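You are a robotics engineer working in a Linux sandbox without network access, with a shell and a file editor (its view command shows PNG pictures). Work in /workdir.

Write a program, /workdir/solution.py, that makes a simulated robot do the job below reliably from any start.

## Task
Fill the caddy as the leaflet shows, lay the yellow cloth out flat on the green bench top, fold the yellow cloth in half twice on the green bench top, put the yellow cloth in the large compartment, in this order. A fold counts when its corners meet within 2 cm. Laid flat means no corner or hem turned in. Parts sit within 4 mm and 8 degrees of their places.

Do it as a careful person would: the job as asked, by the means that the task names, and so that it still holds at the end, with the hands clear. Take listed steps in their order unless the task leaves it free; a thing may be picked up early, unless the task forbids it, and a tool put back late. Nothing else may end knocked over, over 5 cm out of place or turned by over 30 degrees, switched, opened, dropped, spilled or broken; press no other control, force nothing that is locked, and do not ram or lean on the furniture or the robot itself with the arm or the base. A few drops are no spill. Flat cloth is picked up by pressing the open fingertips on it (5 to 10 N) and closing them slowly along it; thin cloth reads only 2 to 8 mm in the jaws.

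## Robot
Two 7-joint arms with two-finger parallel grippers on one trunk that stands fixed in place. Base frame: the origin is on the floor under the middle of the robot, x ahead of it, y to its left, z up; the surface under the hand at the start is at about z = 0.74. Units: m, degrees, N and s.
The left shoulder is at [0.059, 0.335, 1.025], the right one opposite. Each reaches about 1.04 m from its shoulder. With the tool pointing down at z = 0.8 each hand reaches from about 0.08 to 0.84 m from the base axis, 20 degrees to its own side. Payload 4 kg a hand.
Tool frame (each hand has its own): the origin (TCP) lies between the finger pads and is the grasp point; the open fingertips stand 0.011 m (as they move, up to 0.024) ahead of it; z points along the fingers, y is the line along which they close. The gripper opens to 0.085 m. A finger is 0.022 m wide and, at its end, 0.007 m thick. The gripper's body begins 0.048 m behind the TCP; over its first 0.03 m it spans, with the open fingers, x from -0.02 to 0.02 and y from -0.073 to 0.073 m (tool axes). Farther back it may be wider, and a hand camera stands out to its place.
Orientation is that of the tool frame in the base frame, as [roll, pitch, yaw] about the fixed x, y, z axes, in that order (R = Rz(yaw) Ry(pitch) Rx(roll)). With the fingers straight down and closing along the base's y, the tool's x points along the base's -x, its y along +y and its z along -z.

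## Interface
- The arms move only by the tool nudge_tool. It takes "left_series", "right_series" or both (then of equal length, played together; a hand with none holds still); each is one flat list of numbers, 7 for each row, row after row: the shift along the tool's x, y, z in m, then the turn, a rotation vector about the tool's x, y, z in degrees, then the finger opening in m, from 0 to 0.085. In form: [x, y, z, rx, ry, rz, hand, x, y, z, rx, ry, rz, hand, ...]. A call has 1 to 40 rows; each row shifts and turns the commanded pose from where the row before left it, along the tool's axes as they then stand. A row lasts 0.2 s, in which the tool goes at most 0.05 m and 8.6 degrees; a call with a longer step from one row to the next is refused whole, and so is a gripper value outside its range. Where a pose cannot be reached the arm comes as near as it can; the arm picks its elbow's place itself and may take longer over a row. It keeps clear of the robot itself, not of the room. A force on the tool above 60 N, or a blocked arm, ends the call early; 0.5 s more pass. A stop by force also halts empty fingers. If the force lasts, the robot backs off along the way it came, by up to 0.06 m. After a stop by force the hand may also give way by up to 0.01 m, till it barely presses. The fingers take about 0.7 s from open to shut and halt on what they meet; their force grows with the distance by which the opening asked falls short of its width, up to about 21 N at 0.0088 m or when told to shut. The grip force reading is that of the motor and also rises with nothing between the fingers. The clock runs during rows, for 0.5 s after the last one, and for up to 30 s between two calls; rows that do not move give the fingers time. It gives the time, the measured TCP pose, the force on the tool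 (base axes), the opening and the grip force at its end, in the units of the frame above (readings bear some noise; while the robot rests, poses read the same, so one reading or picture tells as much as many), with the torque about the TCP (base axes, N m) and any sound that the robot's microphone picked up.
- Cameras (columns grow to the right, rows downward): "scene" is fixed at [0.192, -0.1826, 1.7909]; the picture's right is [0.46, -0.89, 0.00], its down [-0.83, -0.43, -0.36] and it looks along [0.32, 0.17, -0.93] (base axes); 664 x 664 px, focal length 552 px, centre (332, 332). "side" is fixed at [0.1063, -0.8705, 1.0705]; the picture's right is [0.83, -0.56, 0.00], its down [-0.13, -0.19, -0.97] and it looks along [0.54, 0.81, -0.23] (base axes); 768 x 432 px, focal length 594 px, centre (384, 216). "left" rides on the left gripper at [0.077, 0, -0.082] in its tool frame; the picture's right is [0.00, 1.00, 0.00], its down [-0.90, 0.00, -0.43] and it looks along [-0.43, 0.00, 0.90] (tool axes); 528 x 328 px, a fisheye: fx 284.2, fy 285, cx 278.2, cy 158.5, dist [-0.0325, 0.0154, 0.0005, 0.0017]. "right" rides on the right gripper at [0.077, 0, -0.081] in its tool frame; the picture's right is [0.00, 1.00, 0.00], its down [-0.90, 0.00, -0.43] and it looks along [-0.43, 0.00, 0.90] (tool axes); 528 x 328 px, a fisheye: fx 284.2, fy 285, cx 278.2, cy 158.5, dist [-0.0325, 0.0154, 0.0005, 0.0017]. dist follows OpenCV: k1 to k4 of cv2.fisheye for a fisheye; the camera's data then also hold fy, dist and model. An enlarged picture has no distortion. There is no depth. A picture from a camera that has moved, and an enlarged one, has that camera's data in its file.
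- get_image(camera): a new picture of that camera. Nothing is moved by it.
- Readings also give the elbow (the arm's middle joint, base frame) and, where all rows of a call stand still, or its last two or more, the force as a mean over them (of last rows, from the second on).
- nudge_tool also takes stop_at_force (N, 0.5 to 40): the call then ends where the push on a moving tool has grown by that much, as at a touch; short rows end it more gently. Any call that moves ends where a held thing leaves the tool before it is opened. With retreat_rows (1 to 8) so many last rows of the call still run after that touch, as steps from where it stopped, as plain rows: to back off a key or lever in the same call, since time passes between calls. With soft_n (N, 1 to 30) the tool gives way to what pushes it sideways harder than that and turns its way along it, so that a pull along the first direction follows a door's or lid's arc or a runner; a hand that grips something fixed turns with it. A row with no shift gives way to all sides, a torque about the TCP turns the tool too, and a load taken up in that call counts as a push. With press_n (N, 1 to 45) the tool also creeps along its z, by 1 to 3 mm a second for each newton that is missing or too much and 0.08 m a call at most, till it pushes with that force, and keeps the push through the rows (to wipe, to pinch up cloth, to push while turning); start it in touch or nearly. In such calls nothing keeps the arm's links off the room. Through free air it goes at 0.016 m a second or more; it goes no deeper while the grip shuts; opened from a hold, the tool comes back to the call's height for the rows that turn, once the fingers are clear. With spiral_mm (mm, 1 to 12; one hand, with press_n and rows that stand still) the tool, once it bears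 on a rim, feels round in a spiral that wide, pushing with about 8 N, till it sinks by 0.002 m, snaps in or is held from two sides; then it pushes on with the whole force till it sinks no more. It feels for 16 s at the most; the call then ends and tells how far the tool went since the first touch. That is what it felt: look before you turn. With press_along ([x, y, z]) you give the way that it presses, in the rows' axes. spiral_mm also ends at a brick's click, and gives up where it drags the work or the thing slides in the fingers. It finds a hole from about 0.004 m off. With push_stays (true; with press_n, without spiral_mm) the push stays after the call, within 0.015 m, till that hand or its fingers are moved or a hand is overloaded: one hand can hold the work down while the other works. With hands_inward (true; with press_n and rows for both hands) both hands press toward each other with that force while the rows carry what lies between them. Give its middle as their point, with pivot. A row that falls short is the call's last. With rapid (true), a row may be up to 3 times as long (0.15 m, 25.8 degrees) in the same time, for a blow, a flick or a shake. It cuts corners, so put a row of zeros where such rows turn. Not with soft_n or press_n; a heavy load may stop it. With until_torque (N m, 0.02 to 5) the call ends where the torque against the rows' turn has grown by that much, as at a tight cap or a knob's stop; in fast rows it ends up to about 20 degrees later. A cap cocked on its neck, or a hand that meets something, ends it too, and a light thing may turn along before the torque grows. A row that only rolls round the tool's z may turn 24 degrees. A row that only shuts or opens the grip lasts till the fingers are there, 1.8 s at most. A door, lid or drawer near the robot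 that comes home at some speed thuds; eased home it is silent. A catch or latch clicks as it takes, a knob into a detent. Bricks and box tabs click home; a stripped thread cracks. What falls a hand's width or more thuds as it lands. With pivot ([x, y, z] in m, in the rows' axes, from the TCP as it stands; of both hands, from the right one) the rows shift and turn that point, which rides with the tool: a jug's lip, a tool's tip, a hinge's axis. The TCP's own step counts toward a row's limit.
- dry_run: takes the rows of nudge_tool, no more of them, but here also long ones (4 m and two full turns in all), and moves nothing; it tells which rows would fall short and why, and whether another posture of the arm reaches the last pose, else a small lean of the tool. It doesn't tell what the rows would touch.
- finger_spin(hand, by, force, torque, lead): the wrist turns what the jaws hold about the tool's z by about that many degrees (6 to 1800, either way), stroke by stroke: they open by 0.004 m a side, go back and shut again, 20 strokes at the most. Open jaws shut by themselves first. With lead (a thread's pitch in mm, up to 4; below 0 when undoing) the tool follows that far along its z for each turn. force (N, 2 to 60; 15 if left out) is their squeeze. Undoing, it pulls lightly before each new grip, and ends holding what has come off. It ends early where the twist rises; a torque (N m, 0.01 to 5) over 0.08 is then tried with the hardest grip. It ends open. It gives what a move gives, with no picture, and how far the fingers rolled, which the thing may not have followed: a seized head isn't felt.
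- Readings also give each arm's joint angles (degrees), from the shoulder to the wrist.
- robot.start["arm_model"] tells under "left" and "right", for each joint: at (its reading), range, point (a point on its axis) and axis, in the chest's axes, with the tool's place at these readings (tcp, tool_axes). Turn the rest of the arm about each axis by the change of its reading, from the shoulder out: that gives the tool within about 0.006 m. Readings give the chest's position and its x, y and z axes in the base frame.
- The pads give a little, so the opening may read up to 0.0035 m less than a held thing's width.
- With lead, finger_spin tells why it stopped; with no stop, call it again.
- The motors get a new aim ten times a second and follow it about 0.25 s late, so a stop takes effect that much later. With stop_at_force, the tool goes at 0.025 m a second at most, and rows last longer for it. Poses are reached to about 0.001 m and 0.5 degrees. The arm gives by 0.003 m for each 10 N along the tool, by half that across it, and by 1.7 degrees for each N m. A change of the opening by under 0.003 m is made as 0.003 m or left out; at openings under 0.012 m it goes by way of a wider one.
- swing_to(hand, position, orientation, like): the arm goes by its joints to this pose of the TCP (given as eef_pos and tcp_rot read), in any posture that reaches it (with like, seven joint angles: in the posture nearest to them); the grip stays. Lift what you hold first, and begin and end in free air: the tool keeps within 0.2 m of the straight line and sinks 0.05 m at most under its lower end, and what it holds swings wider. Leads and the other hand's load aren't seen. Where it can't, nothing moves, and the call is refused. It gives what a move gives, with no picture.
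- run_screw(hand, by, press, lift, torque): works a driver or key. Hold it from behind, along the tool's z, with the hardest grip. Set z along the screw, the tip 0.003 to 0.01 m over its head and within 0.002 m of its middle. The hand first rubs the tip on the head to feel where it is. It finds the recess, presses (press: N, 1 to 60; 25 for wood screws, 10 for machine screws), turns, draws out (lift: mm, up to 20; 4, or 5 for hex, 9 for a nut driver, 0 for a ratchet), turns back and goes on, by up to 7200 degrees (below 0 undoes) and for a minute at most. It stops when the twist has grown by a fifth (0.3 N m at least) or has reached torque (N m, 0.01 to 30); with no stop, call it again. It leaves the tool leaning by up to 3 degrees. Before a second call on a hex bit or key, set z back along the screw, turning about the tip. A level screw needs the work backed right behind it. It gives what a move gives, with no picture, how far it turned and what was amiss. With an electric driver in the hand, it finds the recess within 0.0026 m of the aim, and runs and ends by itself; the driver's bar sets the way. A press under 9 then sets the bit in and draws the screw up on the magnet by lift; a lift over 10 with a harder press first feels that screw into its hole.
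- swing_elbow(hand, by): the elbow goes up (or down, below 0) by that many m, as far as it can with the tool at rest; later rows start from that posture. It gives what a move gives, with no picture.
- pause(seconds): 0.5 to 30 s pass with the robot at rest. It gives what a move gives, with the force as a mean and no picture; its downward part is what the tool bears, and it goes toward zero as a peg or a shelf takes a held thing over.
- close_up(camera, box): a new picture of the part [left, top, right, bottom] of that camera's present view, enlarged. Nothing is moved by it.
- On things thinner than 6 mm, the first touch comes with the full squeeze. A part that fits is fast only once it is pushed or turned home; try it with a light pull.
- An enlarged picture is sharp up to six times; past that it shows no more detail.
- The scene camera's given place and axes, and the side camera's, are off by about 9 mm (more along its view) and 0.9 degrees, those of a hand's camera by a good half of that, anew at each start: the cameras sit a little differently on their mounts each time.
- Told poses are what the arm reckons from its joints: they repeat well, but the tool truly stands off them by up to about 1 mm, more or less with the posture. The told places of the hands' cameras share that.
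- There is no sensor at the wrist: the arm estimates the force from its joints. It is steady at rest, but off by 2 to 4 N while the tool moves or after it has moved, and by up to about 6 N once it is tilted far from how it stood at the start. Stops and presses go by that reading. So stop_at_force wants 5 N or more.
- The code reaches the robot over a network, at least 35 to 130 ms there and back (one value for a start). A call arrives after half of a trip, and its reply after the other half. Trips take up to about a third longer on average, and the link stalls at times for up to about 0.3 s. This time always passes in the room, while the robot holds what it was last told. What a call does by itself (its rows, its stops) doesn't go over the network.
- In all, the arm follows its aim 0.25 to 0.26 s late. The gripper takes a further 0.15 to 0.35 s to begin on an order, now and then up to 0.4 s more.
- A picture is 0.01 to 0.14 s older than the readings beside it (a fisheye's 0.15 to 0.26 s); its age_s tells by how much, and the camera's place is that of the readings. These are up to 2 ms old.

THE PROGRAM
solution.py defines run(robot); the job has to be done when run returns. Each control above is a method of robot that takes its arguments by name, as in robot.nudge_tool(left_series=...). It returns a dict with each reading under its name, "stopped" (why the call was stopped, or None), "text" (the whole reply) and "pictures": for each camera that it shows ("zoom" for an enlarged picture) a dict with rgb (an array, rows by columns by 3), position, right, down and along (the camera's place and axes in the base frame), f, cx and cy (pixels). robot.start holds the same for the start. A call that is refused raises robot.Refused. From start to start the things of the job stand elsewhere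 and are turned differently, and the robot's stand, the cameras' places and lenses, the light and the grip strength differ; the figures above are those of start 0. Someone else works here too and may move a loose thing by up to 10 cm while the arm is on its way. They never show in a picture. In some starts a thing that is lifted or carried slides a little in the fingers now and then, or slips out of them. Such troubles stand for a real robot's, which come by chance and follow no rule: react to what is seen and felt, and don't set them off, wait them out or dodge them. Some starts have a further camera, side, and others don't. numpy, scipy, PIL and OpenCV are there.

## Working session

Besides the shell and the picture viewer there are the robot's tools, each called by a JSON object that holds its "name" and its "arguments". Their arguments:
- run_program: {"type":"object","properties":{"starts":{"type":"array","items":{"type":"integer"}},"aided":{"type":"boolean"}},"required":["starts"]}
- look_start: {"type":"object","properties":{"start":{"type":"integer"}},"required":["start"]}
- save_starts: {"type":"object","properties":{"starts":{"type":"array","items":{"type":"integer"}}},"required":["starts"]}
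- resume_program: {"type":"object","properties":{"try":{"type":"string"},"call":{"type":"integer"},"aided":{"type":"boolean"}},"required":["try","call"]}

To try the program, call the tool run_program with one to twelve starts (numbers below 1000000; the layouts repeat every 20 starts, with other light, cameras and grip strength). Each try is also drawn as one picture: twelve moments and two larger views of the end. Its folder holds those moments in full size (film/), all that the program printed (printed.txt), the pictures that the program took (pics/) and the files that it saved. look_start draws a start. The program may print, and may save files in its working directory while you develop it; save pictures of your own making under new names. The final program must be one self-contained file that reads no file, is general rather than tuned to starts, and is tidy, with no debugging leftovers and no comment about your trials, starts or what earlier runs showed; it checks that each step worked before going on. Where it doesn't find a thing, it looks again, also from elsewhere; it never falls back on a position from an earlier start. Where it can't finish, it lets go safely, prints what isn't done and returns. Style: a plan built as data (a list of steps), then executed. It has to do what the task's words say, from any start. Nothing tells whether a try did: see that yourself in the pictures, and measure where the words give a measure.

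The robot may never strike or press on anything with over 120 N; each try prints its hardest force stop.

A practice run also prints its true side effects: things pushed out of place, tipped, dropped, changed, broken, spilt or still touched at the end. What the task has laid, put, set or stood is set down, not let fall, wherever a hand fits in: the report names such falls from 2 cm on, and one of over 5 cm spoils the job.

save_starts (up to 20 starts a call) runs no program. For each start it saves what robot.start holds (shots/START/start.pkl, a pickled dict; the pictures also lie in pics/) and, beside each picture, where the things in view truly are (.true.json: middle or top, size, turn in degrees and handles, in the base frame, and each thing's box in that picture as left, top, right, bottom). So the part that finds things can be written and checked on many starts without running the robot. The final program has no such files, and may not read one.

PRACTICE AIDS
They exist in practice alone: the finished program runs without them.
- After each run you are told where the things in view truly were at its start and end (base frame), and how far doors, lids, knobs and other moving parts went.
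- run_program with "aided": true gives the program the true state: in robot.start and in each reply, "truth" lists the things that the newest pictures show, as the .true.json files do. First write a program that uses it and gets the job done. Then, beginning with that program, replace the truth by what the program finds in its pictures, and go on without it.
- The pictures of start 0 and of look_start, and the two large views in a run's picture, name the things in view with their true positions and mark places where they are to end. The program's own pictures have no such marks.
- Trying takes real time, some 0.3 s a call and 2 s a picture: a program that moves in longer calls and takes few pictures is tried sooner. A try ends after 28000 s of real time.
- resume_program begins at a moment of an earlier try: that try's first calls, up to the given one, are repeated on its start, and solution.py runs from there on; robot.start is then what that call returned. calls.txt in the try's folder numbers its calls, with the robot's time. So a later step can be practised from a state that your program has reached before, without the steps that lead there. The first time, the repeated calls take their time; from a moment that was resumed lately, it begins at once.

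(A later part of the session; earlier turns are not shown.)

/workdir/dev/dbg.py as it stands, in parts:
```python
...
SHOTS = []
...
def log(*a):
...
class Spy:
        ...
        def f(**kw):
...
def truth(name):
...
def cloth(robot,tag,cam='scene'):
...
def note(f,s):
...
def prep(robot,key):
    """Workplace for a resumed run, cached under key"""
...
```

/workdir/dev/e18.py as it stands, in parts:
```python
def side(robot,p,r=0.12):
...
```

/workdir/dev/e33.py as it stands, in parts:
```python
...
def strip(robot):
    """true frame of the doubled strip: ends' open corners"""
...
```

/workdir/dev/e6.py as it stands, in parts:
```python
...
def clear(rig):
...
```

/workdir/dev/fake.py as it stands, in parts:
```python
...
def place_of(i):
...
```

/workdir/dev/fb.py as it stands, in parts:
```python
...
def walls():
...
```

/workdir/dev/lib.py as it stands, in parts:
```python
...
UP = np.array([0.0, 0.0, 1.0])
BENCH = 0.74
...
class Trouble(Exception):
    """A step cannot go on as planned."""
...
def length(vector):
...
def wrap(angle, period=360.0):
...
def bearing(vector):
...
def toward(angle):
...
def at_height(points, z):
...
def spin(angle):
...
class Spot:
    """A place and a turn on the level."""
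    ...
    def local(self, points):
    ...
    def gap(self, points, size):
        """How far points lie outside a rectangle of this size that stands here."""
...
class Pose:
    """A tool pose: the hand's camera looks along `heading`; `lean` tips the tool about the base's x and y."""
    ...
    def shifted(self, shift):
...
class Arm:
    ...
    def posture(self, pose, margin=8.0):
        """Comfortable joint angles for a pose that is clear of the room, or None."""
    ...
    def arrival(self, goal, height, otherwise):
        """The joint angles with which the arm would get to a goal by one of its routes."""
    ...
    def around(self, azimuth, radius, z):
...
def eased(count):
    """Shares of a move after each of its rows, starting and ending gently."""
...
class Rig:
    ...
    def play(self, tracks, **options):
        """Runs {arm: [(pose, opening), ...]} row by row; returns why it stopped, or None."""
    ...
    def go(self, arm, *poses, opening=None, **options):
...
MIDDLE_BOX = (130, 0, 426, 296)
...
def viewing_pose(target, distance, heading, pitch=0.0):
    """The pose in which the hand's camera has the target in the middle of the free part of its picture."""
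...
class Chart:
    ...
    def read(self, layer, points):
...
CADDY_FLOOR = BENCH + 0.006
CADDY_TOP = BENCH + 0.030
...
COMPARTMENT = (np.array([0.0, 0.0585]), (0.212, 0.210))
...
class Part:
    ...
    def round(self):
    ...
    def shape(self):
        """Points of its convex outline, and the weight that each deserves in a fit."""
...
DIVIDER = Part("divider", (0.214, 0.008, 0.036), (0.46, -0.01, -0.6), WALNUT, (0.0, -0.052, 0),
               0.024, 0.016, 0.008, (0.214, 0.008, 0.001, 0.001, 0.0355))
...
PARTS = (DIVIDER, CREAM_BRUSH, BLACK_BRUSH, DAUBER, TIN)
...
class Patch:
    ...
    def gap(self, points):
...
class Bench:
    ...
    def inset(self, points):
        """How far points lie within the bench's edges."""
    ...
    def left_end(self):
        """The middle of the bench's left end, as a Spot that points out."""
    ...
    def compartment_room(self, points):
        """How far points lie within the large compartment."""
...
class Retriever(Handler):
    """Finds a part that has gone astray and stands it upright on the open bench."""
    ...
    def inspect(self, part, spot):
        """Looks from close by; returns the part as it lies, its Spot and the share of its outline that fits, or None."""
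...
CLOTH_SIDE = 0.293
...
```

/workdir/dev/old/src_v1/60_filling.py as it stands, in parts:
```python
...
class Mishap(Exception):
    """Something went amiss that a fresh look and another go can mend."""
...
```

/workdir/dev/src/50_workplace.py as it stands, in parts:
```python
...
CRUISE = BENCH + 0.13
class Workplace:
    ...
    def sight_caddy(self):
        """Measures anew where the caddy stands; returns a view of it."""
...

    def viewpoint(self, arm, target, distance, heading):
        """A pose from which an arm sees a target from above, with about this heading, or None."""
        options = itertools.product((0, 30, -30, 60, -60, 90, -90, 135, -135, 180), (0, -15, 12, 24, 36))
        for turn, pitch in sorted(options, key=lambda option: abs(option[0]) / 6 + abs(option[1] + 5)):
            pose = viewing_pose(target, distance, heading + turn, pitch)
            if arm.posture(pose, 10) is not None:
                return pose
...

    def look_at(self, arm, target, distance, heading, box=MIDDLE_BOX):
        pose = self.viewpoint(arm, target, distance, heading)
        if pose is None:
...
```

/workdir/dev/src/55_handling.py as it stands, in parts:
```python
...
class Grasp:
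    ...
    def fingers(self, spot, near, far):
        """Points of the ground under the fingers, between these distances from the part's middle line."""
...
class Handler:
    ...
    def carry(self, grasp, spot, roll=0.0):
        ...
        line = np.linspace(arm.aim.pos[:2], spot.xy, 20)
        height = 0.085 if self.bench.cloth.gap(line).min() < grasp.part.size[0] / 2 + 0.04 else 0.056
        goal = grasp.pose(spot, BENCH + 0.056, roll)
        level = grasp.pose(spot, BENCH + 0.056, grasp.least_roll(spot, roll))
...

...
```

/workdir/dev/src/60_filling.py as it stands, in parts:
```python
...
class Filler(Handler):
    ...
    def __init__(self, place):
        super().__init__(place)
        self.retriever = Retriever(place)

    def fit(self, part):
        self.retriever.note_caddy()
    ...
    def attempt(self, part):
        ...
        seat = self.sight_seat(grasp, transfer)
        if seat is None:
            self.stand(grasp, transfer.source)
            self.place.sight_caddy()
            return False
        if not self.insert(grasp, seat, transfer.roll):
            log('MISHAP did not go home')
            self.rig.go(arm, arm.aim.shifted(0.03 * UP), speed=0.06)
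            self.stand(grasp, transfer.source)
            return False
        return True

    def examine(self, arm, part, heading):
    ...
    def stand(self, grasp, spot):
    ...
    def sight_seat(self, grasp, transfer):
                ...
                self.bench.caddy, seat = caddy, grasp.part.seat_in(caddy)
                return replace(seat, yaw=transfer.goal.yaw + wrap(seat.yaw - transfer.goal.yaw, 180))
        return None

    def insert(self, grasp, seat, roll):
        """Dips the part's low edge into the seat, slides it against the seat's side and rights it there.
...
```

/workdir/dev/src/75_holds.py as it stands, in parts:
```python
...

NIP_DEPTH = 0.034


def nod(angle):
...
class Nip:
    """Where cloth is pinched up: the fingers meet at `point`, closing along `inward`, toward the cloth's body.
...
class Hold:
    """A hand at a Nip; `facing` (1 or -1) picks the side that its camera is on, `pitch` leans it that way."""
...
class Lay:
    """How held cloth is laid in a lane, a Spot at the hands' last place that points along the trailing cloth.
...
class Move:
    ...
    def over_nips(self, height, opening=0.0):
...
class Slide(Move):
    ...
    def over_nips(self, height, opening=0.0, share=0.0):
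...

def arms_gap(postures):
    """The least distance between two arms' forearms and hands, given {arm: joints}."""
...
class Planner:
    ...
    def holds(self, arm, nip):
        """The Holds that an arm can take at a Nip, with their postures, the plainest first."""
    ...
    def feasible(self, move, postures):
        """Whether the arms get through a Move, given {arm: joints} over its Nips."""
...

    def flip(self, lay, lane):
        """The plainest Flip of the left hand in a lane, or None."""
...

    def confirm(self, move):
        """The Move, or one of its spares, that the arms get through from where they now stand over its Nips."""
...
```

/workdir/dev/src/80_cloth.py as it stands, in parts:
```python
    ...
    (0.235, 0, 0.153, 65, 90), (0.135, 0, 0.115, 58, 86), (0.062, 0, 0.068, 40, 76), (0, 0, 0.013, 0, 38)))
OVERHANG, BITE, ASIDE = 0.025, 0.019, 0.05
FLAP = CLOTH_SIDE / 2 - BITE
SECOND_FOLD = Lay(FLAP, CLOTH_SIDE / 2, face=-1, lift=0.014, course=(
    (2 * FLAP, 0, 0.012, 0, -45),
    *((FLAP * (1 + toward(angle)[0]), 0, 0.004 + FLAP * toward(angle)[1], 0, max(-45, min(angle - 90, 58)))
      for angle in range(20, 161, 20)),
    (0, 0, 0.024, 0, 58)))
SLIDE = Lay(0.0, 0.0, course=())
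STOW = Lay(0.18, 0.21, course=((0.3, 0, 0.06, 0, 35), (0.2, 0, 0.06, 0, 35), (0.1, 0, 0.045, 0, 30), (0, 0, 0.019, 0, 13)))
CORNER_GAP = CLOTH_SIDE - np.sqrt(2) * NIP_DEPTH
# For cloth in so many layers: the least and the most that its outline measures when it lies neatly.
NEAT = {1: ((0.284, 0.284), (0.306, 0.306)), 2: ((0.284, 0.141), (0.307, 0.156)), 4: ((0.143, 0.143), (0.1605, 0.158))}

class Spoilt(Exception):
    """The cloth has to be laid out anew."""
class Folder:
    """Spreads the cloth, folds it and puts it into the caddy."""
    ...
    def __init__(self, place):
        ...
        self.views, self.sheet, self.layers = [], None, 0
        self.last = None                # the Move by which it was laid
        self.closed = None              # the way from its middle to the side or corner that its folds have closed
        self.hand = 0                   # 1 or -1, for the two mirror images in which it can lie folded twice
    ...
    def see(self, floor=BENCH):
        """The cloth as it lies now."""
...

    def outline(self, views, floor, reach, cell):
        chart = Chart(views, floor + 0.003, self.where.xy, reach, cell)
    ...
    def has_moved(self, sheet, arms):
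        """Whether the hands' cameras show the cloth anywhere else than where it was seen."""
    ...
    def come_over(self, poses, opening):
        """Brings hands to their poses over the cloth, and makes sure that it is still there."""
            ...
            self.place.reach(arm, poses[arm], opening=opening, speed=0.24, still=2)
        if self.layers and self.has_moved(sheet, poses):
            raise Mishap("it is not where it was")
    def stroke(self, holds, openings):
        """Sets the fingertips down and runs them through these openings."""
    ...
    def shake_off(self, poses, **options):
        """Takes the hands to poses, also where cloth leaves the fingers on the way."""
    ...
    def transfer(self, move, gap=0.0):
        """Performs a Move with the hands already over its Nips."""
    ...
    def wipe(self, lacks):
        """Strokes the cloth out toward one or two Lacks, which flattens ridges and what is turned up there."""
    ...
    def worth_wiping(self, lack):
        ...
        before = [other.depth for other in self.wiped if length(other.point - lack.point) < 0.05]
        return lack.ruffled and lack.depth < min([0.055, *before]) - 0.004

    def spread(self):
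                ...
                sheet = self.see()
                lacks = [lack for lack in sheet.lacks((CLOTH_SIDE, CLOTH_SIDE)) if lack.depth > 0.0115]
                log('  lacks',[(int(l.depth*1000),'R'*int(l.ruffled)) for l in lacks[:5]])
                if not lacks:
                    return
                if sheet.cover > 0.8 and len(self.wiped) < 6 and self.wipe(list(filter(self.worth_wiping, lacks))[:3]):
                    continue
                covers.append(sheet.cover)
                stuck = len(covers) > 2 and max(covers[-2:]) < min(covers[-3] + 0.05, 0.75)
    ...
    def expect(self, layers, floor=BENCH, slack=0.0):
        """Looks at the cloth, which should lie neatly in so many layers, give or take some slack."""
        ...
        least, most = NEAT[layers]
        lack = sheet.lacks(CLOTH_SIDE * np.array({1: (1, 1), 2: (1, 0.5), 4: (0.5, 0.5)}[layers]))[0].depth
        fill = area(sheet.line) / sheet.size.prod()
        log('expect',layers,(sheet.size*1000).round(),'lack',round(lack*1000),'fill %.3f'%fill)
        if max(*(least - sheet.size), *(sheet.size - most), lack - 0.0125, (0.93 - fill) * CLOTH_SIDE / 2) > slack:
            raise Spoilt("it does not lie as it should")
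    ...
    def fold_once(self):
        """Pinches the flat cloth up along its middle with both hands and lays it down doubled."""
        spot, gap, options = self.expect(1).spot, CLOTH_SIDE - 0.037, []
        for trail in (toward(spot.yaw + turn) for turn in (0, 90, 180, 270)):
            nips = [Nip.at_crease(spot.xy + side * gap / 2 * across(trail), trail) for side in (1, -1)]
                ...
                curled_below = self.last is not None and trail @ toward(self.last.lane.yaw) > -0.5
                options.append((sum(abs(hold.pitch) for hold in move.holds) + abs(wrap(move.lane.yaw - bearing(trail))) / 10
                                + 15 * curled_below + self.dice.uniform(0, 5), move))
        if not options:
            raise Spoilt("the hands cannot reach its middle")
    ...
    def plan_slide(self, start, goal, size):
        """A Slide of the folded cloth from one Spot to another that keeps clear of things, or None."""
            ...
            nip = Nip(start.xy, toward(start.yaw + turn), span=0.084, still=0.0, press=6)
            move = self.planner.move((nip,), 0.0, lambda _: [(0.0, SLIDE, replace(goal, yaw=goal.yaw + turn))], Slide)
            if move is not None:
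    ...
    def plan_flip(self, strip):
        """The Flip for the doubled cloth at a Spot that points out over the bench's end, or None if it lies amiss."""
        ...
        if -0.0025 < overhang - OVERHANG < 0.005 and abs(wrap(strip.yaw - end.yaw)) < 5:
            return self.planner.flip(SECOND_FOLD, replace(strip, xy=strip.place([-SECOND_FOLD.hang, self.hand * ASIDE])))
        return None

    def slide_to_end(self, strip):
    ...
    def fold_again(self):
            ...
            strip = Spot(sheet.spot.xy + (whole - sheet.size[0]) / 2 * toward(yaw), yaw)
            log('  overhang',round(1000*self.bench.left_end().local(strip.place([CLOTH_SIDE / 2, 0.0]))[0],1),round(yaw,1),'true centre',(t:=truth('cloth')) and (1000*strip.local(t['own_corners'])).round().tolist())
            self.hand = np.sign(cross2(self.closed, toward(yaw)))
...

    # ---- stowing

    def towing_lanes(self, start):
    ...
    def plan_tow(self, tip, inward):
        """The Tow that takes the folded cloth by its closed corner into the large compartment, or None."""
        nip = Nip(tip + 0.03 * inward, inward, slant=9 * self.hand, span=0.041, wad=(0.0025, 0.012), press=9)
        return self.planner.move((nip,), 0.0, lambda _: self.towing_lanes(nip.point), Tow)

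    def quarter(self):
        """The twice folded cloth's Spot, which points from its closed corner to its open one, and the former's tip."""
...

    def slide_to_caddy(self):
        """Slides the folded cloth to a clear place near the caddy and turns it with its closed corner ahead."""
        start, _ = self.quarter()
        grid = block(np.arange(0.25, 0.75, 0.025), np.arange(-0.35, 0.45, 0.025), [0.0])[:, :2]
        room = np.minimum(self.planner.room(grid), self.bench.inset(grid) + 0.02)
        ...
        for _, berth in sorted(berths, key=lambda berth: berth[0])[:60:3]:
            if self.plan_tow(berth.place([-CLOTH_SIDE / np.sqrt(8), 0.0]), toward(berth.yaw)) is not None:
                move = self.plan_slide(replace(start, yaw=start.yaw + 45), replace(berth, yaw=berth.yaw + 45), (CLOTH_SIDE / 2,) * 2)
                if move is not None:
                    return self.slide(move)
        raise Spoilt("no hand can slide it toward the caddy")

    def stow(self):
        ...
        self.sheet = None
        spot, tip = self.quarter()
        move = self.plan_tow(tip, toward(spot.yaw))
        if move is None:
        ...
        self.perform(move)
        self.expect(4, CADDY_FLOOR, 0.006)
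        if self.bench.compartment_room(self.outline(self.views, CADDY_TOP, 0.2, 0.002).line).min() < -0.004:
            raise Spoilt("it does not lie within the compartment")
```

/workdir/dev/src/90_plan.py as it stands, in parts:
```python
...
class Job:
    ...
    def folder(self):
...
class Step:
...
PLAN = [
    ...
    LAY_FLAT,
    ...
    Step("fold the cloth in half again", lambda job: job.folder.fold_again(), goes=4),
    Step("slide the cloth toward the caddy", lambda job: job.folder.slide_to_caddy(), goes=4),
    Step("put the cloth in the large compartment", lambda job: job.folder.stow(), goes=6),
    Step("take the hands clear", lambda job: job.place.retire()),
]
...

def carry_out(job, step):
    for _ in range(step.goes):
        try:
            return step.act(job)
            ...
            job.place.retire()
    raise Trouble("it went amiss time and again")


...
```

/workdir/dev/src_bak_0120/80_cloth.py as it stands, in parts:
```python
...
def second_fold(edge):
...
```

```bash
cd /workdir/dev; cp -r src src_bak_0335; cat > ed50.py <<'EOF'
from sub import *
H,C,W,F,P,N='src/75_holds.py','src/80_cloth.py','src/50_workplace.py','src/60_filling.py','src/90_plan.py','src/55_handling.py'
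sub(H,('''def arms_gap(postures):''','''class Bend(Move):
    """A Move in which one finger holds cloth down at the bench's end while the other bends down what juts over."""

    def bowed(self, roll, back=0.0):
        """Poses that are rolled about the inner fingertip, and drawn this far back along the fingers."""
        hold, nip = self.holds[0], self.holds[0].nip
        out, rise = spin(-roll)[:2, :2] @ (nip.span / 2, back)
        turn = spin(bearing(nip.inward)) @ nod(-roll)
        return {hold.arm: hold.pose(nip.point - out * nip.inward, 0.004 + rise, turn, nip.span)}

    def keys(self):
        return [self.bowed(0), self.bowed(BOW), self.bowed(BOW, 0.06), self.bowed(BOW / 2, 0.12)]


def arms_gap(postures):'''),
('NIP_DEPTH = 0.034\n','NIP_DEPTH = 0.034\nBOW = 48\n'))
between(H,'    def flip(self, lay, lane):','    def confirm(','''    def at_end(self, kind, nip, lay, lane):
        """The left hand's plainest Move of a kind at the bench's end, or None."""
        arm = self.place.rig.left
        for pitch, facing in itertools.product(self.PITCHES, (1, -1)):
            move = kind((Hold(arm, nip, facing, pitch),), 0.0, lay, lane)
            start = move.over_nips(0.07)[arm]
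            joints = arm.posture(move.over_nips(0.0)[arm])
            if joints is not None and self.feasible(move, {arm: arm.arrival(start, CRUISE, joints)}):
                return move
        return None

''')
between(C,'OVERHANG, BITE, ASIDE','SLIDE = Lay','''OVERHANG, BITE, ASIDE, SWING = 0.025, 0.019, 0.03, 0.028
FLAP = CLOTH_SIDE / 2 - BITE
HALF_DIAGONAL, JUT = CLOTH_SIDE / np.sqrt(8), 0.043
''')
sub(C,('SLIDE = Lay(0.0, 0.0, course=())','FLAT = Lay(0.0, 0.0, course=())'),('(0.0, SLIDE, replace','(0.0, FLAT, replace'),
('''class Spoilt(Exception):''','''def second_fold(hand):
    """The Lay that turns the doubled cloth's end over in an arc, which swings out toward its closed side."""
    arc = []
    for angle in range(20, 161, 20):
        swing = SWING * np.interp(angle, (0, 60, 120, 160), (0, 0.3, 1, 0.6))
        back, height = np.sqrt(FLAP ** 2 - swing ** 2) * toward(angle)
        arc.append((FLAP + back, -hand * swing, 0.004 + height, 0, max(-45, min(angle - 90, 58))))
    return Lay(FLAP, CLOTH_SIDE / 2, ((2 * FLAP, 0, 0.012, 0, -45), *arc, (0, 0, 0.024, 0, 58)), face=-1, lift=0.014)


class Spoilt(Exception):'''),
('''            return self.planner.flip(SECOND_FOLD, replace(strip, xy=strip.place([-SECOND_FOLD.hang, self.hand * ASIDE])))
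''','''            lane = replace(strip, xy=strip.place([-FLAP, self.hand * ASIDE]))
            nip = Nip(lane.place([2 * FLAP, 0.0]), -toward(lane.yaw), span=0.06, wad=(0.0016, 0.006))
            return self.planner.at_end(Flip, nip, second_fold(self.hand), lane)
'''),
('''        if self.layers and self.has_moved(sheet, poses):''','''        if self.layers and sheet is not None and self.has_moved(sheet, poses):'''),
('''    def outline(self, views, floor, reach, cell):''','''    def inspect(self):
        """The spread cloth as seen from over two of its hems, so that raised corners show how far in they stand."""
        heading, views = 90 + wrap(self.where.yaw - 90, 90), self.views[1::2]
        for way in (1, -1):
            target = self.where.xy + way * 0.25 * toward(heading)
            arm = self.rig.left if target[1] > -0.2 else self.rig.right
            views.append(self.place.look_at(arm, at_height(target, BENCH), 0.42, heading + 90 - 90 * arm.sign, pitch=-15))
        self.sheet = self.outline(views, BENCH, 0.26, 0.001) or self.sheet
        note(self,self.sheet)
        return self.sheet

    def outline(self, views, floor, reach, cell):'''),
('''                lacks = [lack for lack in sheet.lacks((CLOTH_SIDE, CLOTH_SIDE)) if lack.depth > 0.0115]
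                log('  lacks',[(int(l.depth*1000),'R'*int(l.ruffled)) for l in lacks[:5]])
                if not lacks:
                    return
                if sheet.cover > 0.8 and len(self.wiped) < 6 and self.wipe(list(filter(self.worth_wiping, lacks))[:3]):
                    continue
''','''                if sheet.lacks(WHOLE)[0].depth < TOLERANCE:
                    sheet = self.inspect()
                lacks = sheet.lacks(WHOLE)
                log('  lacks',[(round(l.depth*1000,1),'R'*int(l.ruffled),(t:=truth('cloth')) and [(round(1000*(0.2072-length(np.array(c[:2])-sheet.spot.xy))),round(1000*(c[2]-BENCH))) for c in t['own_corners'] if length(np.array(c[:2])-l.point)<0.05]) for l in lacks[:5]])
                if sheet.cover > 0.8 and len(self.wiped) < 6 and self.wipe(list(filter(self.worth_wiping, lacks))[:3]):
                    continue
                if lacks[0].depth < TOLERANCE:
                    return
'''),
('''        return lack.ruffled and lack.depth < min([0.055, *before]) - 0.004''','''        return lack.ruffled and 0.0095 < lack.depth < min([0.055, *before]) - 0.004'''),
('''lack - 0.0125,''','''lack - TOLERANCE,'''),
('''CORNER_GAP = ''','''WHOLE = np.array([CLOTH_SIDE, CLOTH_SIDE])
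TOLERANCE = 0.0125      # how far the outline may fall short of a rectangle's
CORNER_GAP = '''),
('''sheet.lacks(CLOTH_SIDE * np.array({1: (1, 1), 2: (1, 0.5), 4: (0.5, 0.5)}[layers]))''','''sheet.lacks(WHOLE / {1: (1, 1), 2: (1, 2), 4: (2, 2)}[layers])'''),
('''        spot, gap, options = self.expect(1).spot, CLOTH_SIDE - 0.037, []
''','''        sheet, gap, options = self.expect(1), CLOTH_SIDE - 0.037, []
        spot, lacks = sheet.spot, sheet.lacks(WHOLE)
'''),
('''                options.append((sum(abs(hold.pitch) for hold in move.holds) + abs(wrap(move.lane.yaw - bearing(trail))) / 10
                                + 15 * curled_below + self.dice.uniform(0, 5), move))
''','''                short_below = max(lack.depth for lack in lacks if (lack.point - spot.xy) @ trail < 0)
                options.append((sum(abs(hold.pitch) for hold in move.holds) + abs(wrap(move.lane.yaw - bearing(trail))) / 10
                                + 10 * curled_below + 8000 * max(short_below - 0.006, 0) + self.dice.uniform(0, 5), move))
'''),
('''    # ---- stowing
''','''    def quarter(self, slack=0.0):
        """The twice folded cloth's Spot, which points from its closed corner to its open one, and the former's tip."""
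        sheet = self.expect(4, slack=slack)
        inward = min((toward(sheet.spot.yaw + turn) for turn in (45, 135, 225, 315)), key=lambda way: way @ self.closed)
        tip = sheet.spot.place(np.sign(sheet.spot.local(sheet.spot.xy - inward)) * sheet.size / 2)
        self.closed = -inward
        return Spot(sheet.spot.xy, bearing(inward)), tip + inward * np.min((sheet.line - tip) @ inward)

    def plan_shift(self, start, goal):
        """The Slide of the twice folded cloth between two Spots that point along its diagonal, or None."""
        return self.plan_slide(replace(start, yaw=start.yaw + 45), replace(goal, yaw=goal.yaw + 45), WHOLE / 2)

    def smooth_corners(self):
        """Slides the folded cloth's four corners over the bench's end and bends them down, so that they lie close."""
        start, end = self.quarter(0.004)[0], self.bench.left_end()
        goals = [replace(end, xy=end.place([JUT - HALF_DIAGONAL, aside])) for aside in np.arange(-0.3, 0.3, 0.02)]
        goals = [goal for goal in goals if self.bench.inset(goal.place([-0.07, 0.0])) > HALF_DIAGONAL + 0.005]
        for goal in sorted(goals, key=lambda goal: length(goal.xy - start.xy))[:8]:
            nip = Nip(goal.place([HALF_DIAGONAL - JUT - 0.012, 0.0]), -toward(goal.yaw), span=0.042, press=6)
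            bend = self.planner.at_end(Bend, nip, FLAT, goal)
            slide = bend and self.plan_shift(start, goal)
            if slide is not None:
                self.slide(slide)
                return self.bend(bend)

    def bend(self, move):
        arm = move.holds[0].arm
        log('bend',move.holds[0].facing,move.holds[0].pitch,move.lane.xy)
        self.come_over(move.over_nips(0.06), 0.0)
        self.planner.confirm(move)
        self.stroke(move.holds, np.linspace(0.0, move.holds[0].nip.span, 6))
        rest = arm.aim.pos - move.bowed(0)[arm].pos
        log('  rest',rest,arm.force,arm.width)
        self.rig.play({arm: [(move.bowed(BOW * share)[arm].shifted(rest), arm.opening) for share in (*eased(10), 1, 1)]})
        log('  bowed',arm.force,arm.width)
        for poses in move.keys()[2:]:
            self.shake_off(poses, speed=0.12)

    # ---- stowing
'''),
('slant=9 * self.hand','slant=18 * self.hand'),
('''        start, _ = self.quarter()
        grid''','''        start, _ = self.quarter(0.02)
        grid'''),
('''            if self.plan_tow(berth.place([-CLOTH_SIDE / np.sqrt(8), 0.0]), toward(berth.yaw)) is not None:
                move = self.plan_slide(replace(start, yaw=start.yaw + 45), replace(berth, yaw=berth.yaw + 45), (CLOTH_SIDE / 2,) * 2)
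                if move is not None:
                    return self.slide(move)
''','''            move = self.plan_tow(berth.place([-HALF_DIAGONAL, 0.0]), toward(berth.yaw)) and self.plan_shift(start, berth)
            if move is not None:
                return self.slide(move)
'''),
('''        spot, tip = self.quarter()
''','''        spot, tip = self.quarter(0.004)
'''),
('''        self.expect(4, CADDY_FLOOR, 0.006)
        if self.bench.compartment_room(self.outline(self.views, CADDY_TOP, 0.2, 0.002).line).min() < -0.004:
            raise Spoilt("it does not lie within the compartment")
''','''
    def tuck_in(self):
        """Makes sure that the cloth lies folded in the large compartment, and slides it off the walls."""
        spot, caddy = self.expect(4, CADDY_FLOOR, 0.025).spot, self.bench.caddy
        room = self.bench.compartment_room(self.outline(self.views, CADDY_TOP, 0.2, 0.002).line).min()
        log('  room',round(room*1000))
        if room > -0.002:
            return
        for turn in (0, 90):
            nip = Nip(spot.xy, toward(spot.yaw + turn), span=0.07, still=0.0, floor=CADDY_FLOOR - BENCH, press=5)
            lane = Spot(caddy.place(COMPARTMENT[0]), spot.yaw + turn + wrap(caddy.yaw - spot.yaw, 90))
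            move = self.planner.move((nip,), 0.0, lambda _: [(0.0, FLAT, lane)], Slide)
            if move is not None:
                self.slide(move)
                raise Mishap("it lay against a wall")
        raise Spoilt("it does not lie within the compartment")
'''))
s=open(C).read(); a=s.rindex('    def quarter(self):'); b=s.index('    def slide_to_caddy'); open(C,'w').write(s[:a]+s[b:])
sub(W,('def viewpoint(self, arm, target, distance, heading):','def viewpoint(self, arm, target, distance, heading, pitch):'),
('with about this heading, or None','with about this heading and pitch, or None'),
('''        for turn, pitch in sorted(options, key=lambda option: abs(option[0]) / 6 + abs(option[1] + 5)):
            pose = viewing_pose(target, distance, heading + turn, pitch)
''','''        for turn, lean in sorted(options, key=lambda option: abs(option[0]) / 6 + abs(option[1] - pitch)):
            pose = viewing_pose(target, distance, heading + turn, lean)
'''),
('''heading, box=MIDDLE_BOX):
        pose = self.viewpoint(arm, target, distance, heading)''','''heading, box=MIDDLE_BOX, pitch=-5):
        pose = self.viewpoint(arm, target, distance, heading, pitch)'''))
sub(N,('''        height = 0.085 if self.bench.cloth.gap(line).min() < grasp.part.size[0] / 2 + 0.04 else 0.056
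''','''        over_cloth = self.bench.cloth.gap(line).min() < grasp.part.size[0] / 2 + 0.04
        height = 0.088 if over_cloth or grasp.part is DIVIDER else 0.056
'''))
sub(F,('''        self.retriever = Retriever(place)
''','''        self.retriever = Retriever(place)
        self.caddy_stays = False        # whether a second look found the caddy where it was
'''),
('''        last = None
        for _ in range(self.GOES):''','''        last, self.caddy_stays = None, False
        for _ in range(self.GOES):'''),
('''        if seat is None:
            self.stand(grasp, transfer.source)
            self.place.sight_caddy()
            return False
        if not self.insert(grasp, seat, transfer.roll):
            log('MISHAP did not go home')
            self.rig.go(arm, arm.aim.shifted(0.03 * UP), speed=0.06)
            self.stand(grasp, transfer.source)
            return False
        return True
''','''        if seat is not None:
            if self.insert(grasp, seat, transfer.roll):
                return True
            log('MISHAP did not go home')
            self.rig.go(arm, arm.aim.shifted(0.03 * UP), speed=0.06)
        self.stand(grasp, transfer.source)
        before = self.bench.caddy
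        self.place.sight_caddy()
        self.caddy_stays = seat is None and length(self.bench.caddy.xy - before.xy) < 0.004
        return False
'''),
('''transfer.goal.yaw, 180))
        return None
''','''transfer.goal.yaw, 180))
        return transfer.goal if self.caddy_stays else None
'''))
sub(P,('''    Step("slide the cloth toward''','''    Step("smooth the cloth's corners down", lambda job: job.folder.smooth_corners(), goes=3),
    Step("slide the cloth toward'''),
('''    Step("take the hands clear"''','''    Step("see that it lies within the walls", lambda job: job.folder.tuck_in(), goes=4),
    Step("take the hands clear"'''),
('''def carry_out(job, step):
''','''def carry_out(job, step):
    """Tries a step so many times; cloth that cannot be brought on from how it lies is laid out anew."""
'''),
('''    raise Trouble("it went amiss time and again")
''','''    raise (Spoilt if PLAN.index(step) > PLAN.index(LAY_FLAT) else Trouble)("it went amiss time and again")
'''))
EOF
python3 ed50.py && cat > e50.py <<'EOF'
def report(robot,tag,lane=None):
    robot.get_image(camera='scene'); t=truth('cloth'); c=np.array(t['own_corners']); lane=lane or Spot(c[:,:2].mean(0)); q=np.int32(np.round(1000*np.c_[lane.local(c),c[:,2]-BENCH]))
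    log(tag,q.tolist(),'xy',int(max(length((p-r)[:2]) for p in q for r in q)),'3d',int(max(length(p-r) for p in q for r in q)),'top',round(1000*(t['top_z']-BENCH)),'shot',len(SHOTS),'call',robot.n)
@exp
def run(robot):
    place=prep(robot,'154'); F=Folder(place); F.where=Spot(np.array([0.53,0.1]),90.0)
    F.see(); s=F.inspect(); log('  lacks',[(round(l.depth*1000,1),'R'*int(l.ruffled),(t:=truth('cloth')) and [(round(1000*(0.2072-length(np.array(c[:2])-s.spot.xy))),round(1000*(c[2]-BENCH))) for c in t['own_corners'] if length(np.array(c[:2])-l.point)<0.05]) for l in s.lacks(WHOLE)[:5]])
    F.layers=1; F.expect(1,slack=0.01); NEAT[1]=((0.27,0.27),(0.32,0.32))
    globals()['TOLERANCE']=0.02
    F.fold_once(); F.fold_again(); report(robot,'folded')
    bend=F.bend
    def b(m):
        e=place.bench.left_end(); e=replace(e,xy=e.place([0,e.local(m.lane.xy)[1]]))
        report(robot,'at end',e); so=F.shake_off; k=[0]
        def s(p,**kw):
            if k[0]==0: report(robot,'bowed',e); robot.get_image(camera='left')
            k[0]+=1; so(p,**kw)
        F.shake_off=s; bend(m); F.shake_off=so; report(robot,'bent',e)
    F.bend=b
    F.smooth_corners(); F.slide_to_caddy(); report(robot,'slid')
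    for _ in range(3):
        try: F.stow(); break
        except Mishap as m: log(m)
    report(robot,'stowed'); log('rel',wrap(F.see(CADDY_FLOOR).spot.yaw-place.bench.caddy.yaw,90),place.bench.caddy.local(F.sheet.spot.xy)-COMPARTMENT[0],'hand',F.hand)
    F.tuck_in()
EOF
./build.sh e50.py && cat > t_bend.py <<'EOF'
from fake import *
import sys
lib.log=lambda *a: None
for i in map(int,sys.argv[1:]):
    p=place_of(i); p.bench.seated=list(PARTS); F=Folder(p); t=time.time()
    for a in p.arms:
        home=Pose(a.around(a.sign*47,0.40,1.02),a.sign*110); a.aim=a.pose=home; a.joints=a.posture(home)
    got=[]; F.slide=lambda m: got.append(m); F.bend=lambda m: got.append(m); out=f'{i}'
    for way in (1,-1):
        tg=F.home+way*0.25*toward(90); arm=p.rig.left if tg[1]>-0.2 else p.rig.right
        v=p.viewpoint(arm,at_height(tg,BENCH),0.42,90*arm.sign,-15); out+=f' {arm.side[0]} h{v.heading:.0f} l{length(v.lean):.0f}'
    for hand in (1,-1):
        F.hand=hand; got.clear()
        F.slide_to_end(Spot(F.home,90.0+20)); g=Spot(got[-1].lane.xy,p.bench.left_end().yaw); f=F.plan_flip(g); out+=f' || x{g.xy[0]:.2f} flip p{f.holds[0].pitch}'
        t=time.time(); q=Spot(g.place([-0.073,0]),g.yaw-45*hand+180)
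        F.quarter=lambda s=0:(q,None); got.clear()
        F.smooth_corners()
        if not got: out+=' NO BEND'; continue
        s,b=got; out+=f' slide {s.holds[0].arm.side[0]} p{s.holds[0].pitch} bend x{b.lane.xy[0]:.2f} f{b.holds[0].facing} p{b.holds[0].pitch} t{time.time()-t:.1f}'
        q=b.lane; t=time.time()
        try:
            F.slide_to_caddy(); m=got[-1]
            turn=wrap(m.lane.yaw-bearing(m.holds[0].nip.inward)); b=Spot(m.lane.xy,q.yaw+turn); w=F.plan_tow(b.place([-0.1036,0]),toward(b.yaw))
            out+=f' berth turn {turn:.0f} p{m.holds[0].pitch} tow {w.holds[0].arm.side[0]} p{w.holds[0].pitch} t{time.time()-t:.1f}'
        except Spoilt as e: out+=' | '+str(e)
    print(out,flush=True)
EOF
(timeout 200 python3 t_bend.py 0 1 2 3 4 5 6 7 8 9 & timeout 200 python3 t_bend.py 10 11 12 13 14 15 16 17 18 19; wait)
```

```text
0 l h90 l15 l h90 l15 || x0.44 flip p0 slide l p0 bend x0.44 f1 p0 t0.2 berth turn 2 p0 tow r p0 t0.9 || x0.42 flip p0 slide l p0 bend x0.44 f1 p0 t0.2 berth turn 2 p0 tow r p0 t0.9
10 l h90 l15 l h90 l15 || x0.44 flip p10 slide l p0 bend x0.44 f-1 p20 t0.3 berth turn -5 p0 tow r p0 t1.2 || x0.42 flip p10 slide l p0 bend x0.44 f-1 p20 t0.2 berth turn -5 p0 tow r p0 t0.8
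11 l h90 l15 l h90 l15 || x0.42 flip p0 slide l p0 bend x0.42 f1 p0 t0.2 berth turn 13 p0 tow r p0 t1.1 || x0.44 flip p0 slide l p0 bend x0.44 f1 p0 t0.1 berth turn 13 p0 tow r p0 t1.0
1 l h90 l15 l h90 l15 || x0.43 flip p0 slide l p0 bend x0.43 f1 p0 t0.2 berth turn 12 p0 tow r p0 t1.2 || x0.43 flip p0 slide l p0 bend x0.43 f1 p0 t0.2 berth turn 12 p0 tow r p0 t1.2
12 l h90 l15 l h90 l15 || x0.47 flip p10 slide l p0 bend x0.49 f-1 p20 t0.2 berth turn 11 p0 tow r p0 t0.7 || x0.47 flip p20 slide l p0 bend x0.49 f-1 p20 t0.2 berth turn 11 p0 tow r p0 t0.7
13 l h90 l15 l h90 l15 || x0.43 flip p0 slide l p0 bend x0.43 f1 p0 t0.1 berth turn 34 p0 tow r p0 t0.8 || x0.43 flip p0 slide l p0 bend x0.43 f1 p0 t0.1 berth turn 34 p0 tow r p0 t0.7
2 l h90 l15 l h90 l15 || x0.43 flip p0 slide l p0 bend x0.43 f1 p0 t0.2 berth turn -9 p0 tow r p0 t1.5 || x0.43 flip p0 slide l p0 bend x0.43 f1 p0 t0.2 berth turn -9 p0 tow r p0 t1.5
14 l h90 l15 l h90 l15 || x0.44 flip p0 slide l p0 bend x0.44 f-1 p10 t0.2 berth turn 17 p0 tow r p0 t0.8 || x0.42 flip p0 slide l p0 bend x0.44 f-1 p10 t0.1 berth turn 17 p0 tow r p0 t0.8
3 l h90 l15 l h90 l15 || x0.43 flip p0 slide l p0 bend x0.43 f1 p0 t0.2 berth turn 3 p0 tow r p0 t1.4 || x0.43 flip p0 slide l p0 bend x0.43 f1 p0 t0.2 berth turn 3 p0 tow r p0 t1.4
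4 l h90 l15 l h90 l15 || x0.43 flip p0 slide l p0 bend x0.43 f1 p0 t0.2 berth turn 21 p0 tow r p0 t1.4 || x0.43 flip p0 slide l p0 bend x0.43 f1 p0 t0.2 berth turn 21 p0 tow r p0 t1.4
5 l h90 l15 l h90 l15 || x0.42 flip p0 slide l p0 bend x0.42 f-1 p0 t0.3 berth turn -3 p0 tow r p0 t1.8 || x0.44 flip p0 slide l p0 bend x0.44 f-1 p0 t0.2 berth turn -3 p0 tow r p0 t1.1
6 l h90 l15 l h90 l15 || x0.44 flip p0 slide l p0 bend x0.44 f1 p0 t0.1 berth turn 37 p0 tow r p0 t0.9 || x0.42 flip p0 slide l p0 bend x0.44 f1 p0 t0.2 berth turn 37 p0 tow r p0 t0.8
15 l h90 l15 l h120 l15 || x0.47 flip p0 slide l p0 bend x0.49 f1 p0 t0.1 | no hand can slide it toward the caddy || x0.47 flip p0 slide l p0 bend x0.49 f1 p0 t0.1 berth turn -0 p0 tow r p10 t1.0
7 l h90 l15 l h90 l15 || x0.44 flip p0 slide l p0 bend x0.44 f-1 p20 t0.2 berth turn -10 p0 tow r p0 t0.7 || x0.42 flip p10 slide l p0 bend x0.44 f-1 p20 t0.2 berth turn -10 p0 tow r p0 t0.7
16 l h90 l15 l h90 l15 || x0.43 flip p0 slide l p0 bend x0.43 f-1 p0 t0.1 berth turn 4 p0 tow r p0 t0.7 || x0.43 flip p0 slide l p0 bend x0.43 f-1 p0 t0.1 berth turn 4 p0 tow r p0 t0.7
8 l h90 l15 l h90 l15 || x0.43 flip p0 slide l p0 bend x0.43 f1 p0 t0.1 berth turn 13 p0 tow r p0 t0.7 || x0.43 flip p0 slide l p0 bend x0.43 f1 p0 t0.1 berth turn 13 p0 tow r p0 t0.7
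17 l h90 l15 l h90 l15 || x0.43 flip p0 slide l p0 bend x0.43 f-1 p10 t0.1 berth turn -4 p0 tow r p0 t0.7 || x0.43 flip p0 slide l p0 bend x0.43 f-1 p10 t0.1 berth turn -4 p0 tow r p0 t0.7
9 l h90 l15 l h90 l15 || x0.42 flip p0 slide l p0 bend x0.42 f-1 p0 t0.1 berth turn 8 p0 tow r p0 t0.7 || x0.42 flip p0 slide l p0 bend x0.42 f-1 p0 t0.1 berth turn 8 p0 tow r p0 t0.7
18 l h90 l15 l h90 l15 || x0.44 flip p0 slide l p0 bend x0.44 f1 p0 t0.1 berth turn -16 p0 tow r p0 t0.8 || x0.42 flip p0 slide l p0 bend x0.42 f1 p0 t0.1 berth turn -16 p0 tow r p0 t0.8
19 l h90 l15 l h90 l15 || x0.43 flip p0 slide l p0 bend x0.43 f1 p0 t0.1 berth turn 10 p0 tow r p0 t0.7 || x0.43 flip p0 slide l p0 bend x0.43 f1 p0 t0.1 berth turn 10 p0 tow r p0 t0.7
```

{"name": "resume_program", "arguments": {"try": "145_start154", "call": 263, "aided": true}}

```text
start 154: the program ran to its end; ended at 845 s after 97 calls; force stops 0; side effects: none; picture: runs/149_start154/film.png
truly, at the start (base frame, m): wooden caddy middle [0.56, -0.269, 0.755], turned -118.0 degrees; divider middle [0.44, 0.359, 0.758], turned -98.0 degrees; cream shoe brush middle [0.553, 0.068, 0.759], turned 125.0 degrees; black shoe brush middle [0.518, 0.298, 0.759], turned -97.0 degrees; round dauber middle [0.484, 0.185, 0.758], turned 17.0 degrees; red wax tin middle [0.378, 0.358, 0.752], turned -162.0 degrees; yellow cloth middle [0.746, 0.346, 0.76], its own corners [[0.718, 0.352, 0.741], [0.755, 0.258, 0.742], [0.758, 0.422, 0.744], [0.704, 0.443, 0.742]], 26% lying open; green bench top top [0.68, 0.0, 0.74], turned -90.0 degrees; large compartment top [0.612, -0.297, 0.746], turned -118.0 degrees
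truly, at the end (base frame, m): wooden caddy middle [0.558, -0.268, 0.755], turned -118.0 degrees; divider middle [0.511, -0.244, 0.764], turned -118.0 degrees; cream shoe brush middle [0.493, -0.201, 0.765], turned 62.0 degrees; black shoe brush middle [0.448, -0.177, 0.765], turned -118.0 degrees; round dauber middle [0.448, -0.287, 0.764], turned -11.0 degrees; red wax tin middle [0.404, -0.263, 0.758], turned -168.0 degrees; yellow cloth middle [0.606, -0.29, 0.751], its own corners [[0.579, -0.193, 0.751], [0.583, -0.189, 0.747], [0.574, -0.206, 0.765], [0.567, -0.202, 0.749]], 27% lying open; green bench top top [0.68, 0.0, 0.74], turned -90.0 degrees; large compartment top [0.61, -0.295, 0.746], turned -118.0 degrees
```

```bash
cd /workdir; d=$(ls -d runs/*start154 | tail -1); echo $d; cut -c1-260 $d/log.txt
```

```text
runs/149_start154
[604] SEE 0 cover 1.00 size [301. 297.] lacks [8, 5, 1, 0]  | open 0.97 top 0.761 d 286 277 278 284 398 398
[613] SEE 1 cover 1.00 size [299. 297.] lacks [10, 8, 6, 5]  | open 0.97 top 0.761 d 286 277 278 284 398 398
[613]   lacks [(10.9, 'R', [(9, 18)]), (9.0, 'R', [(7, 15)]), (6.8, 'R', [(10, 21)]), (5.5, 'R', [(7, 12)]), (0.6, 'R', [])]
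[613] expect 1 [299. 297.] lack 11 fill 0.964
[613] expect 1 [299. 297.] lack 11 fill 0.964
[613] fold 1 along last trail None
[613] move [('right', 1, 0, [0.527, -0.023]), ('left', 1, 0, [0.529, 0.233])] 0.262 [0.48 0.08] 180 face 1
[631]   astray 0
[631]   dry every row is in reach
[644]   gathered [0.0023, 0.0057] [0.0023, 0.0023]
[646]   lifted [] [0.0023, 0.0023]
[655]   laid [0.0023, 0.0023] [-1. -2.  0.] [2. 1. 1.]
[675] SEE 2 cover 0.52 size [302. 151.] lacks [144, 143, 143, 42]  | open 0.52 top 0.766 d 20 293 30 278 292 281
[675] expect 2 [302. 151.] lack 2 fill 0.975
[675] expect 2 [302. 151.] lack 2 fill 0.975
[675] expect 2 [302. 151.] lack 2 fill 0.975
[675]   end shift -0.5 99 err -2.5
[675]   overhang -419.6 90.8 true centre [[-143.0, 66.0], [-144.0, 77.0], [149.0, 74.0], [135.0, 64.0]]
[675] slide left 1 0 [0.4196 0.0814] [0.4375 0.527 ] -1
[679]   astray 0
[692] SEE 3 cover 0.50 size [295. 151.] lacks [146, 144, 144, 44]  | open 0.51 top 0.758 d 19 282 35 285 281 288
[692] expect 2 [295. 151.] lack 3 fill 0.966
[692]   end shift 2.5 32 err 0.0
[692]   overhang 23.1 90.3 true centre [[-144.0, 64.0], [-146.0, 74.0], [135.0, 73.0], [141.0, 66.0]]
[692] flip -1 0 [0.4062 0.399 ] 90
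[696]   astray 0
[701]   under [-2.46  2.22  2.19]
[705]   lifted [] [0.0027]
[712]   laid 0.0027 [ 4.79 -2.77 -1.17]
[722]   relax left [-41.  14.   8.  96.  -2.  70. 119.]
[731] SEE 4 cover 0.26 size [153. 152.] lacks [209, 153, 151, 143]  | open 0.26 top 0.767 d 6 29 27 5 26 10
[731] expect 4 [153. 152.] lack 5 fill 0.964
[731] folded [[0, -1, 3], [-6, 0, 1], [3, 8, 27], [2, -6, 4]] xy 14 3d 28 top 27 shot 15 call 49
[731] expect 4 [153. 152.] lack 5 fill 0.964
[731] slide left -1 0 [0.4365 0.4515] [0.4375 0.5894] -135
[736]   astray 0
[747] at end [[30, 0, -18], [21, -7, -30], [35, -4, 14], [30, 3, -18]] xy 14 3d 46 top 21 shot 17 call 55
[747] bend -1 10 [0.4375 0.5894]
[757]   rest [ 0.0001 -0.0003 -0.0005] [ 0.3 -2.   7.2] 0.0429
[760]   bowed [-2.21  2.12  5.33] 0.0429
[760] bowed [[9, 1, -36], [-7, -7, -44], [14, -3, -30], [11, 4, -34]] xy 21 3d 25 top 21 shot 18 call 60
[763] bent [[25, -4, -45], [3, -12, -50], [40, -6, -33], [25, 0, -43]] xy 37 3d 41 top 21 shot 20 call 64
[767] SEE 5 cover 0.25 size [153. 150.] lacks [235, 173, 170, 143]  | open 0.25 top 0.761 d 24 41 19 4 19 26
[767] expect 4 [153. 150.] lack 30 fill 0.918
[767] slide left 1 0 [0.4374 0.6065] [0.5   0.075] 19
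[771]   astray 0
[783] slid [[0, -1, 3], [2, 3, 1], [1, -1, 16], [-4, -1, 3]] xy 7 3d 15 top 21 shot 24 call 73
[788]   relax left [-95.  34. -78.  94.  34.  80.  83.]
[795] caddy ([2.0, 0.7], 0.46)
[803] SEE 6 cover 0.26 size [153. 152.] lacks [206, 154, 150, 143]  | open 0.27 top 0.761 d 5 16 14 4 13 7
[803] expect 4 [153. 152.] lack 2 fill 0.967
[803] move [('right', 1, 0, [0.521, 0.006])] 0.0 [ 0.6342 -0.3693] 467 face 1
[814]   astray 0
[826]   gathered [0.0034] [0.0034]
[827]   lifted [] [0.0034]
[836]   laid [0.0042] [1. 1. 3.]
[840] stowed [[3, 5, 11], [7, 9, 7], [-2, -8, 25], [-9, -5, 9]] xy 21 3d 26 top 25 shot 29 call 94
[845] SEE 7 cover 0.29 size [172. 160.] lacks [194, 146, 140, 138]  | open 0.27 top 0.765 d 7 26 18 15 20 21
[845] rel 1.1463254268217327 [ 0.0024 -0.0016] hand 1.0
[845] expect 4 [172. 160.] lack 2 fill 0.889
[845]   room 21
```

```bash
cd /workdir/dev; cat pics.py | head -20; python3 - <<'EOF'
import pickle
S=pickle.load(open('/workdir/runs/149_start154/shots.pkl','rb'))
print([(i,s['cam'],s['pic']['rgb'].shape[:2]) for i,s in enumerate(S)])
EOF
python3 pics.py 149_start154 3 520 13,18,21,26,27,30; python3 stows.py '145*' | cut -c1-250
```

```text
"""pics.py run cols w idx,idx : montage of a run's shots"""
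import sys,pickle,glob
from mont import mont
S=pickle.load(open(glob.glob('/workdir/runs/'+sys.argv[1]+'*')[0]+'/shots.pkl','rb'))
mont([S[int(i)]['pic']['rgb'] for i in sys.argv[4].split(',')],'/workdir/my/a.png',int(sys.argv[2]),int(sys.argv[3]))
[(0, 'left', (328, 528)), (1, 'left', (528, 528)), (2, 'left', (528, 528)), (3, 'left', (528, 528)), (4, 'right', (328, 528)), (5, 'left', (328, 528)), (6, 'left', (328, 528)), (7, 'left', (528, 528)), (8, 'left', (328, 528)), (9, 'left', (328, 528)), (10, 'left', (528, 528)), (11, 'left', (328, 528)), (12, 'left', (328, 528)), (13, 'left', (528, 528)), (14, 'scene', (664, 664)), (15, 'left', (328, 528)), (16, 'scene', (664, 664)), (17, 'scene', (664, 664)), (18, 'left', (328, 528)), (19, 'scene', (664, 664)), (20, 'left', (328, 528)), (21, 'left', (528, 528)), (22, 'left', (328, 528)), (23, 'scene', (664, 664)), (24, 'right', (328, 528)), (25, 'left', (328, 528)), (26, 'left', (528, 528)), (27, 'right', (328, 528)), (28, 'scene', (664, 664)), (29, 'right', (328, 528)), (30, 'right', (528, 528))]
145_start149 before 0 after 14 len 182 bend -4 centre [83. 22.] gap 25 21 chir 8
145_start150 before -1 after -1 len 166 bend -72 centre [78. -3.] gap 32 39 chir -18
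145_start151 before 3 after -14 len 180 bend -17 centre [ 79. -31.] gap 29 27 chir 3
145_start152 before -2 after 21 len 176 bend -16 centre [79. 31.] gap 39 20 chir 11
145_start153 before -1 after 15 len 182 bend -4 centre [86. 32.] gap 17 22 chir 34
145_start153 before -120 after 60 len 88 bend -90 centre [16. 12.] gap 22 24 chir -176
145_start154 before 1 after 0 len 164 bend -3 centre [75.  2.] gap 54 54 chir 15
```

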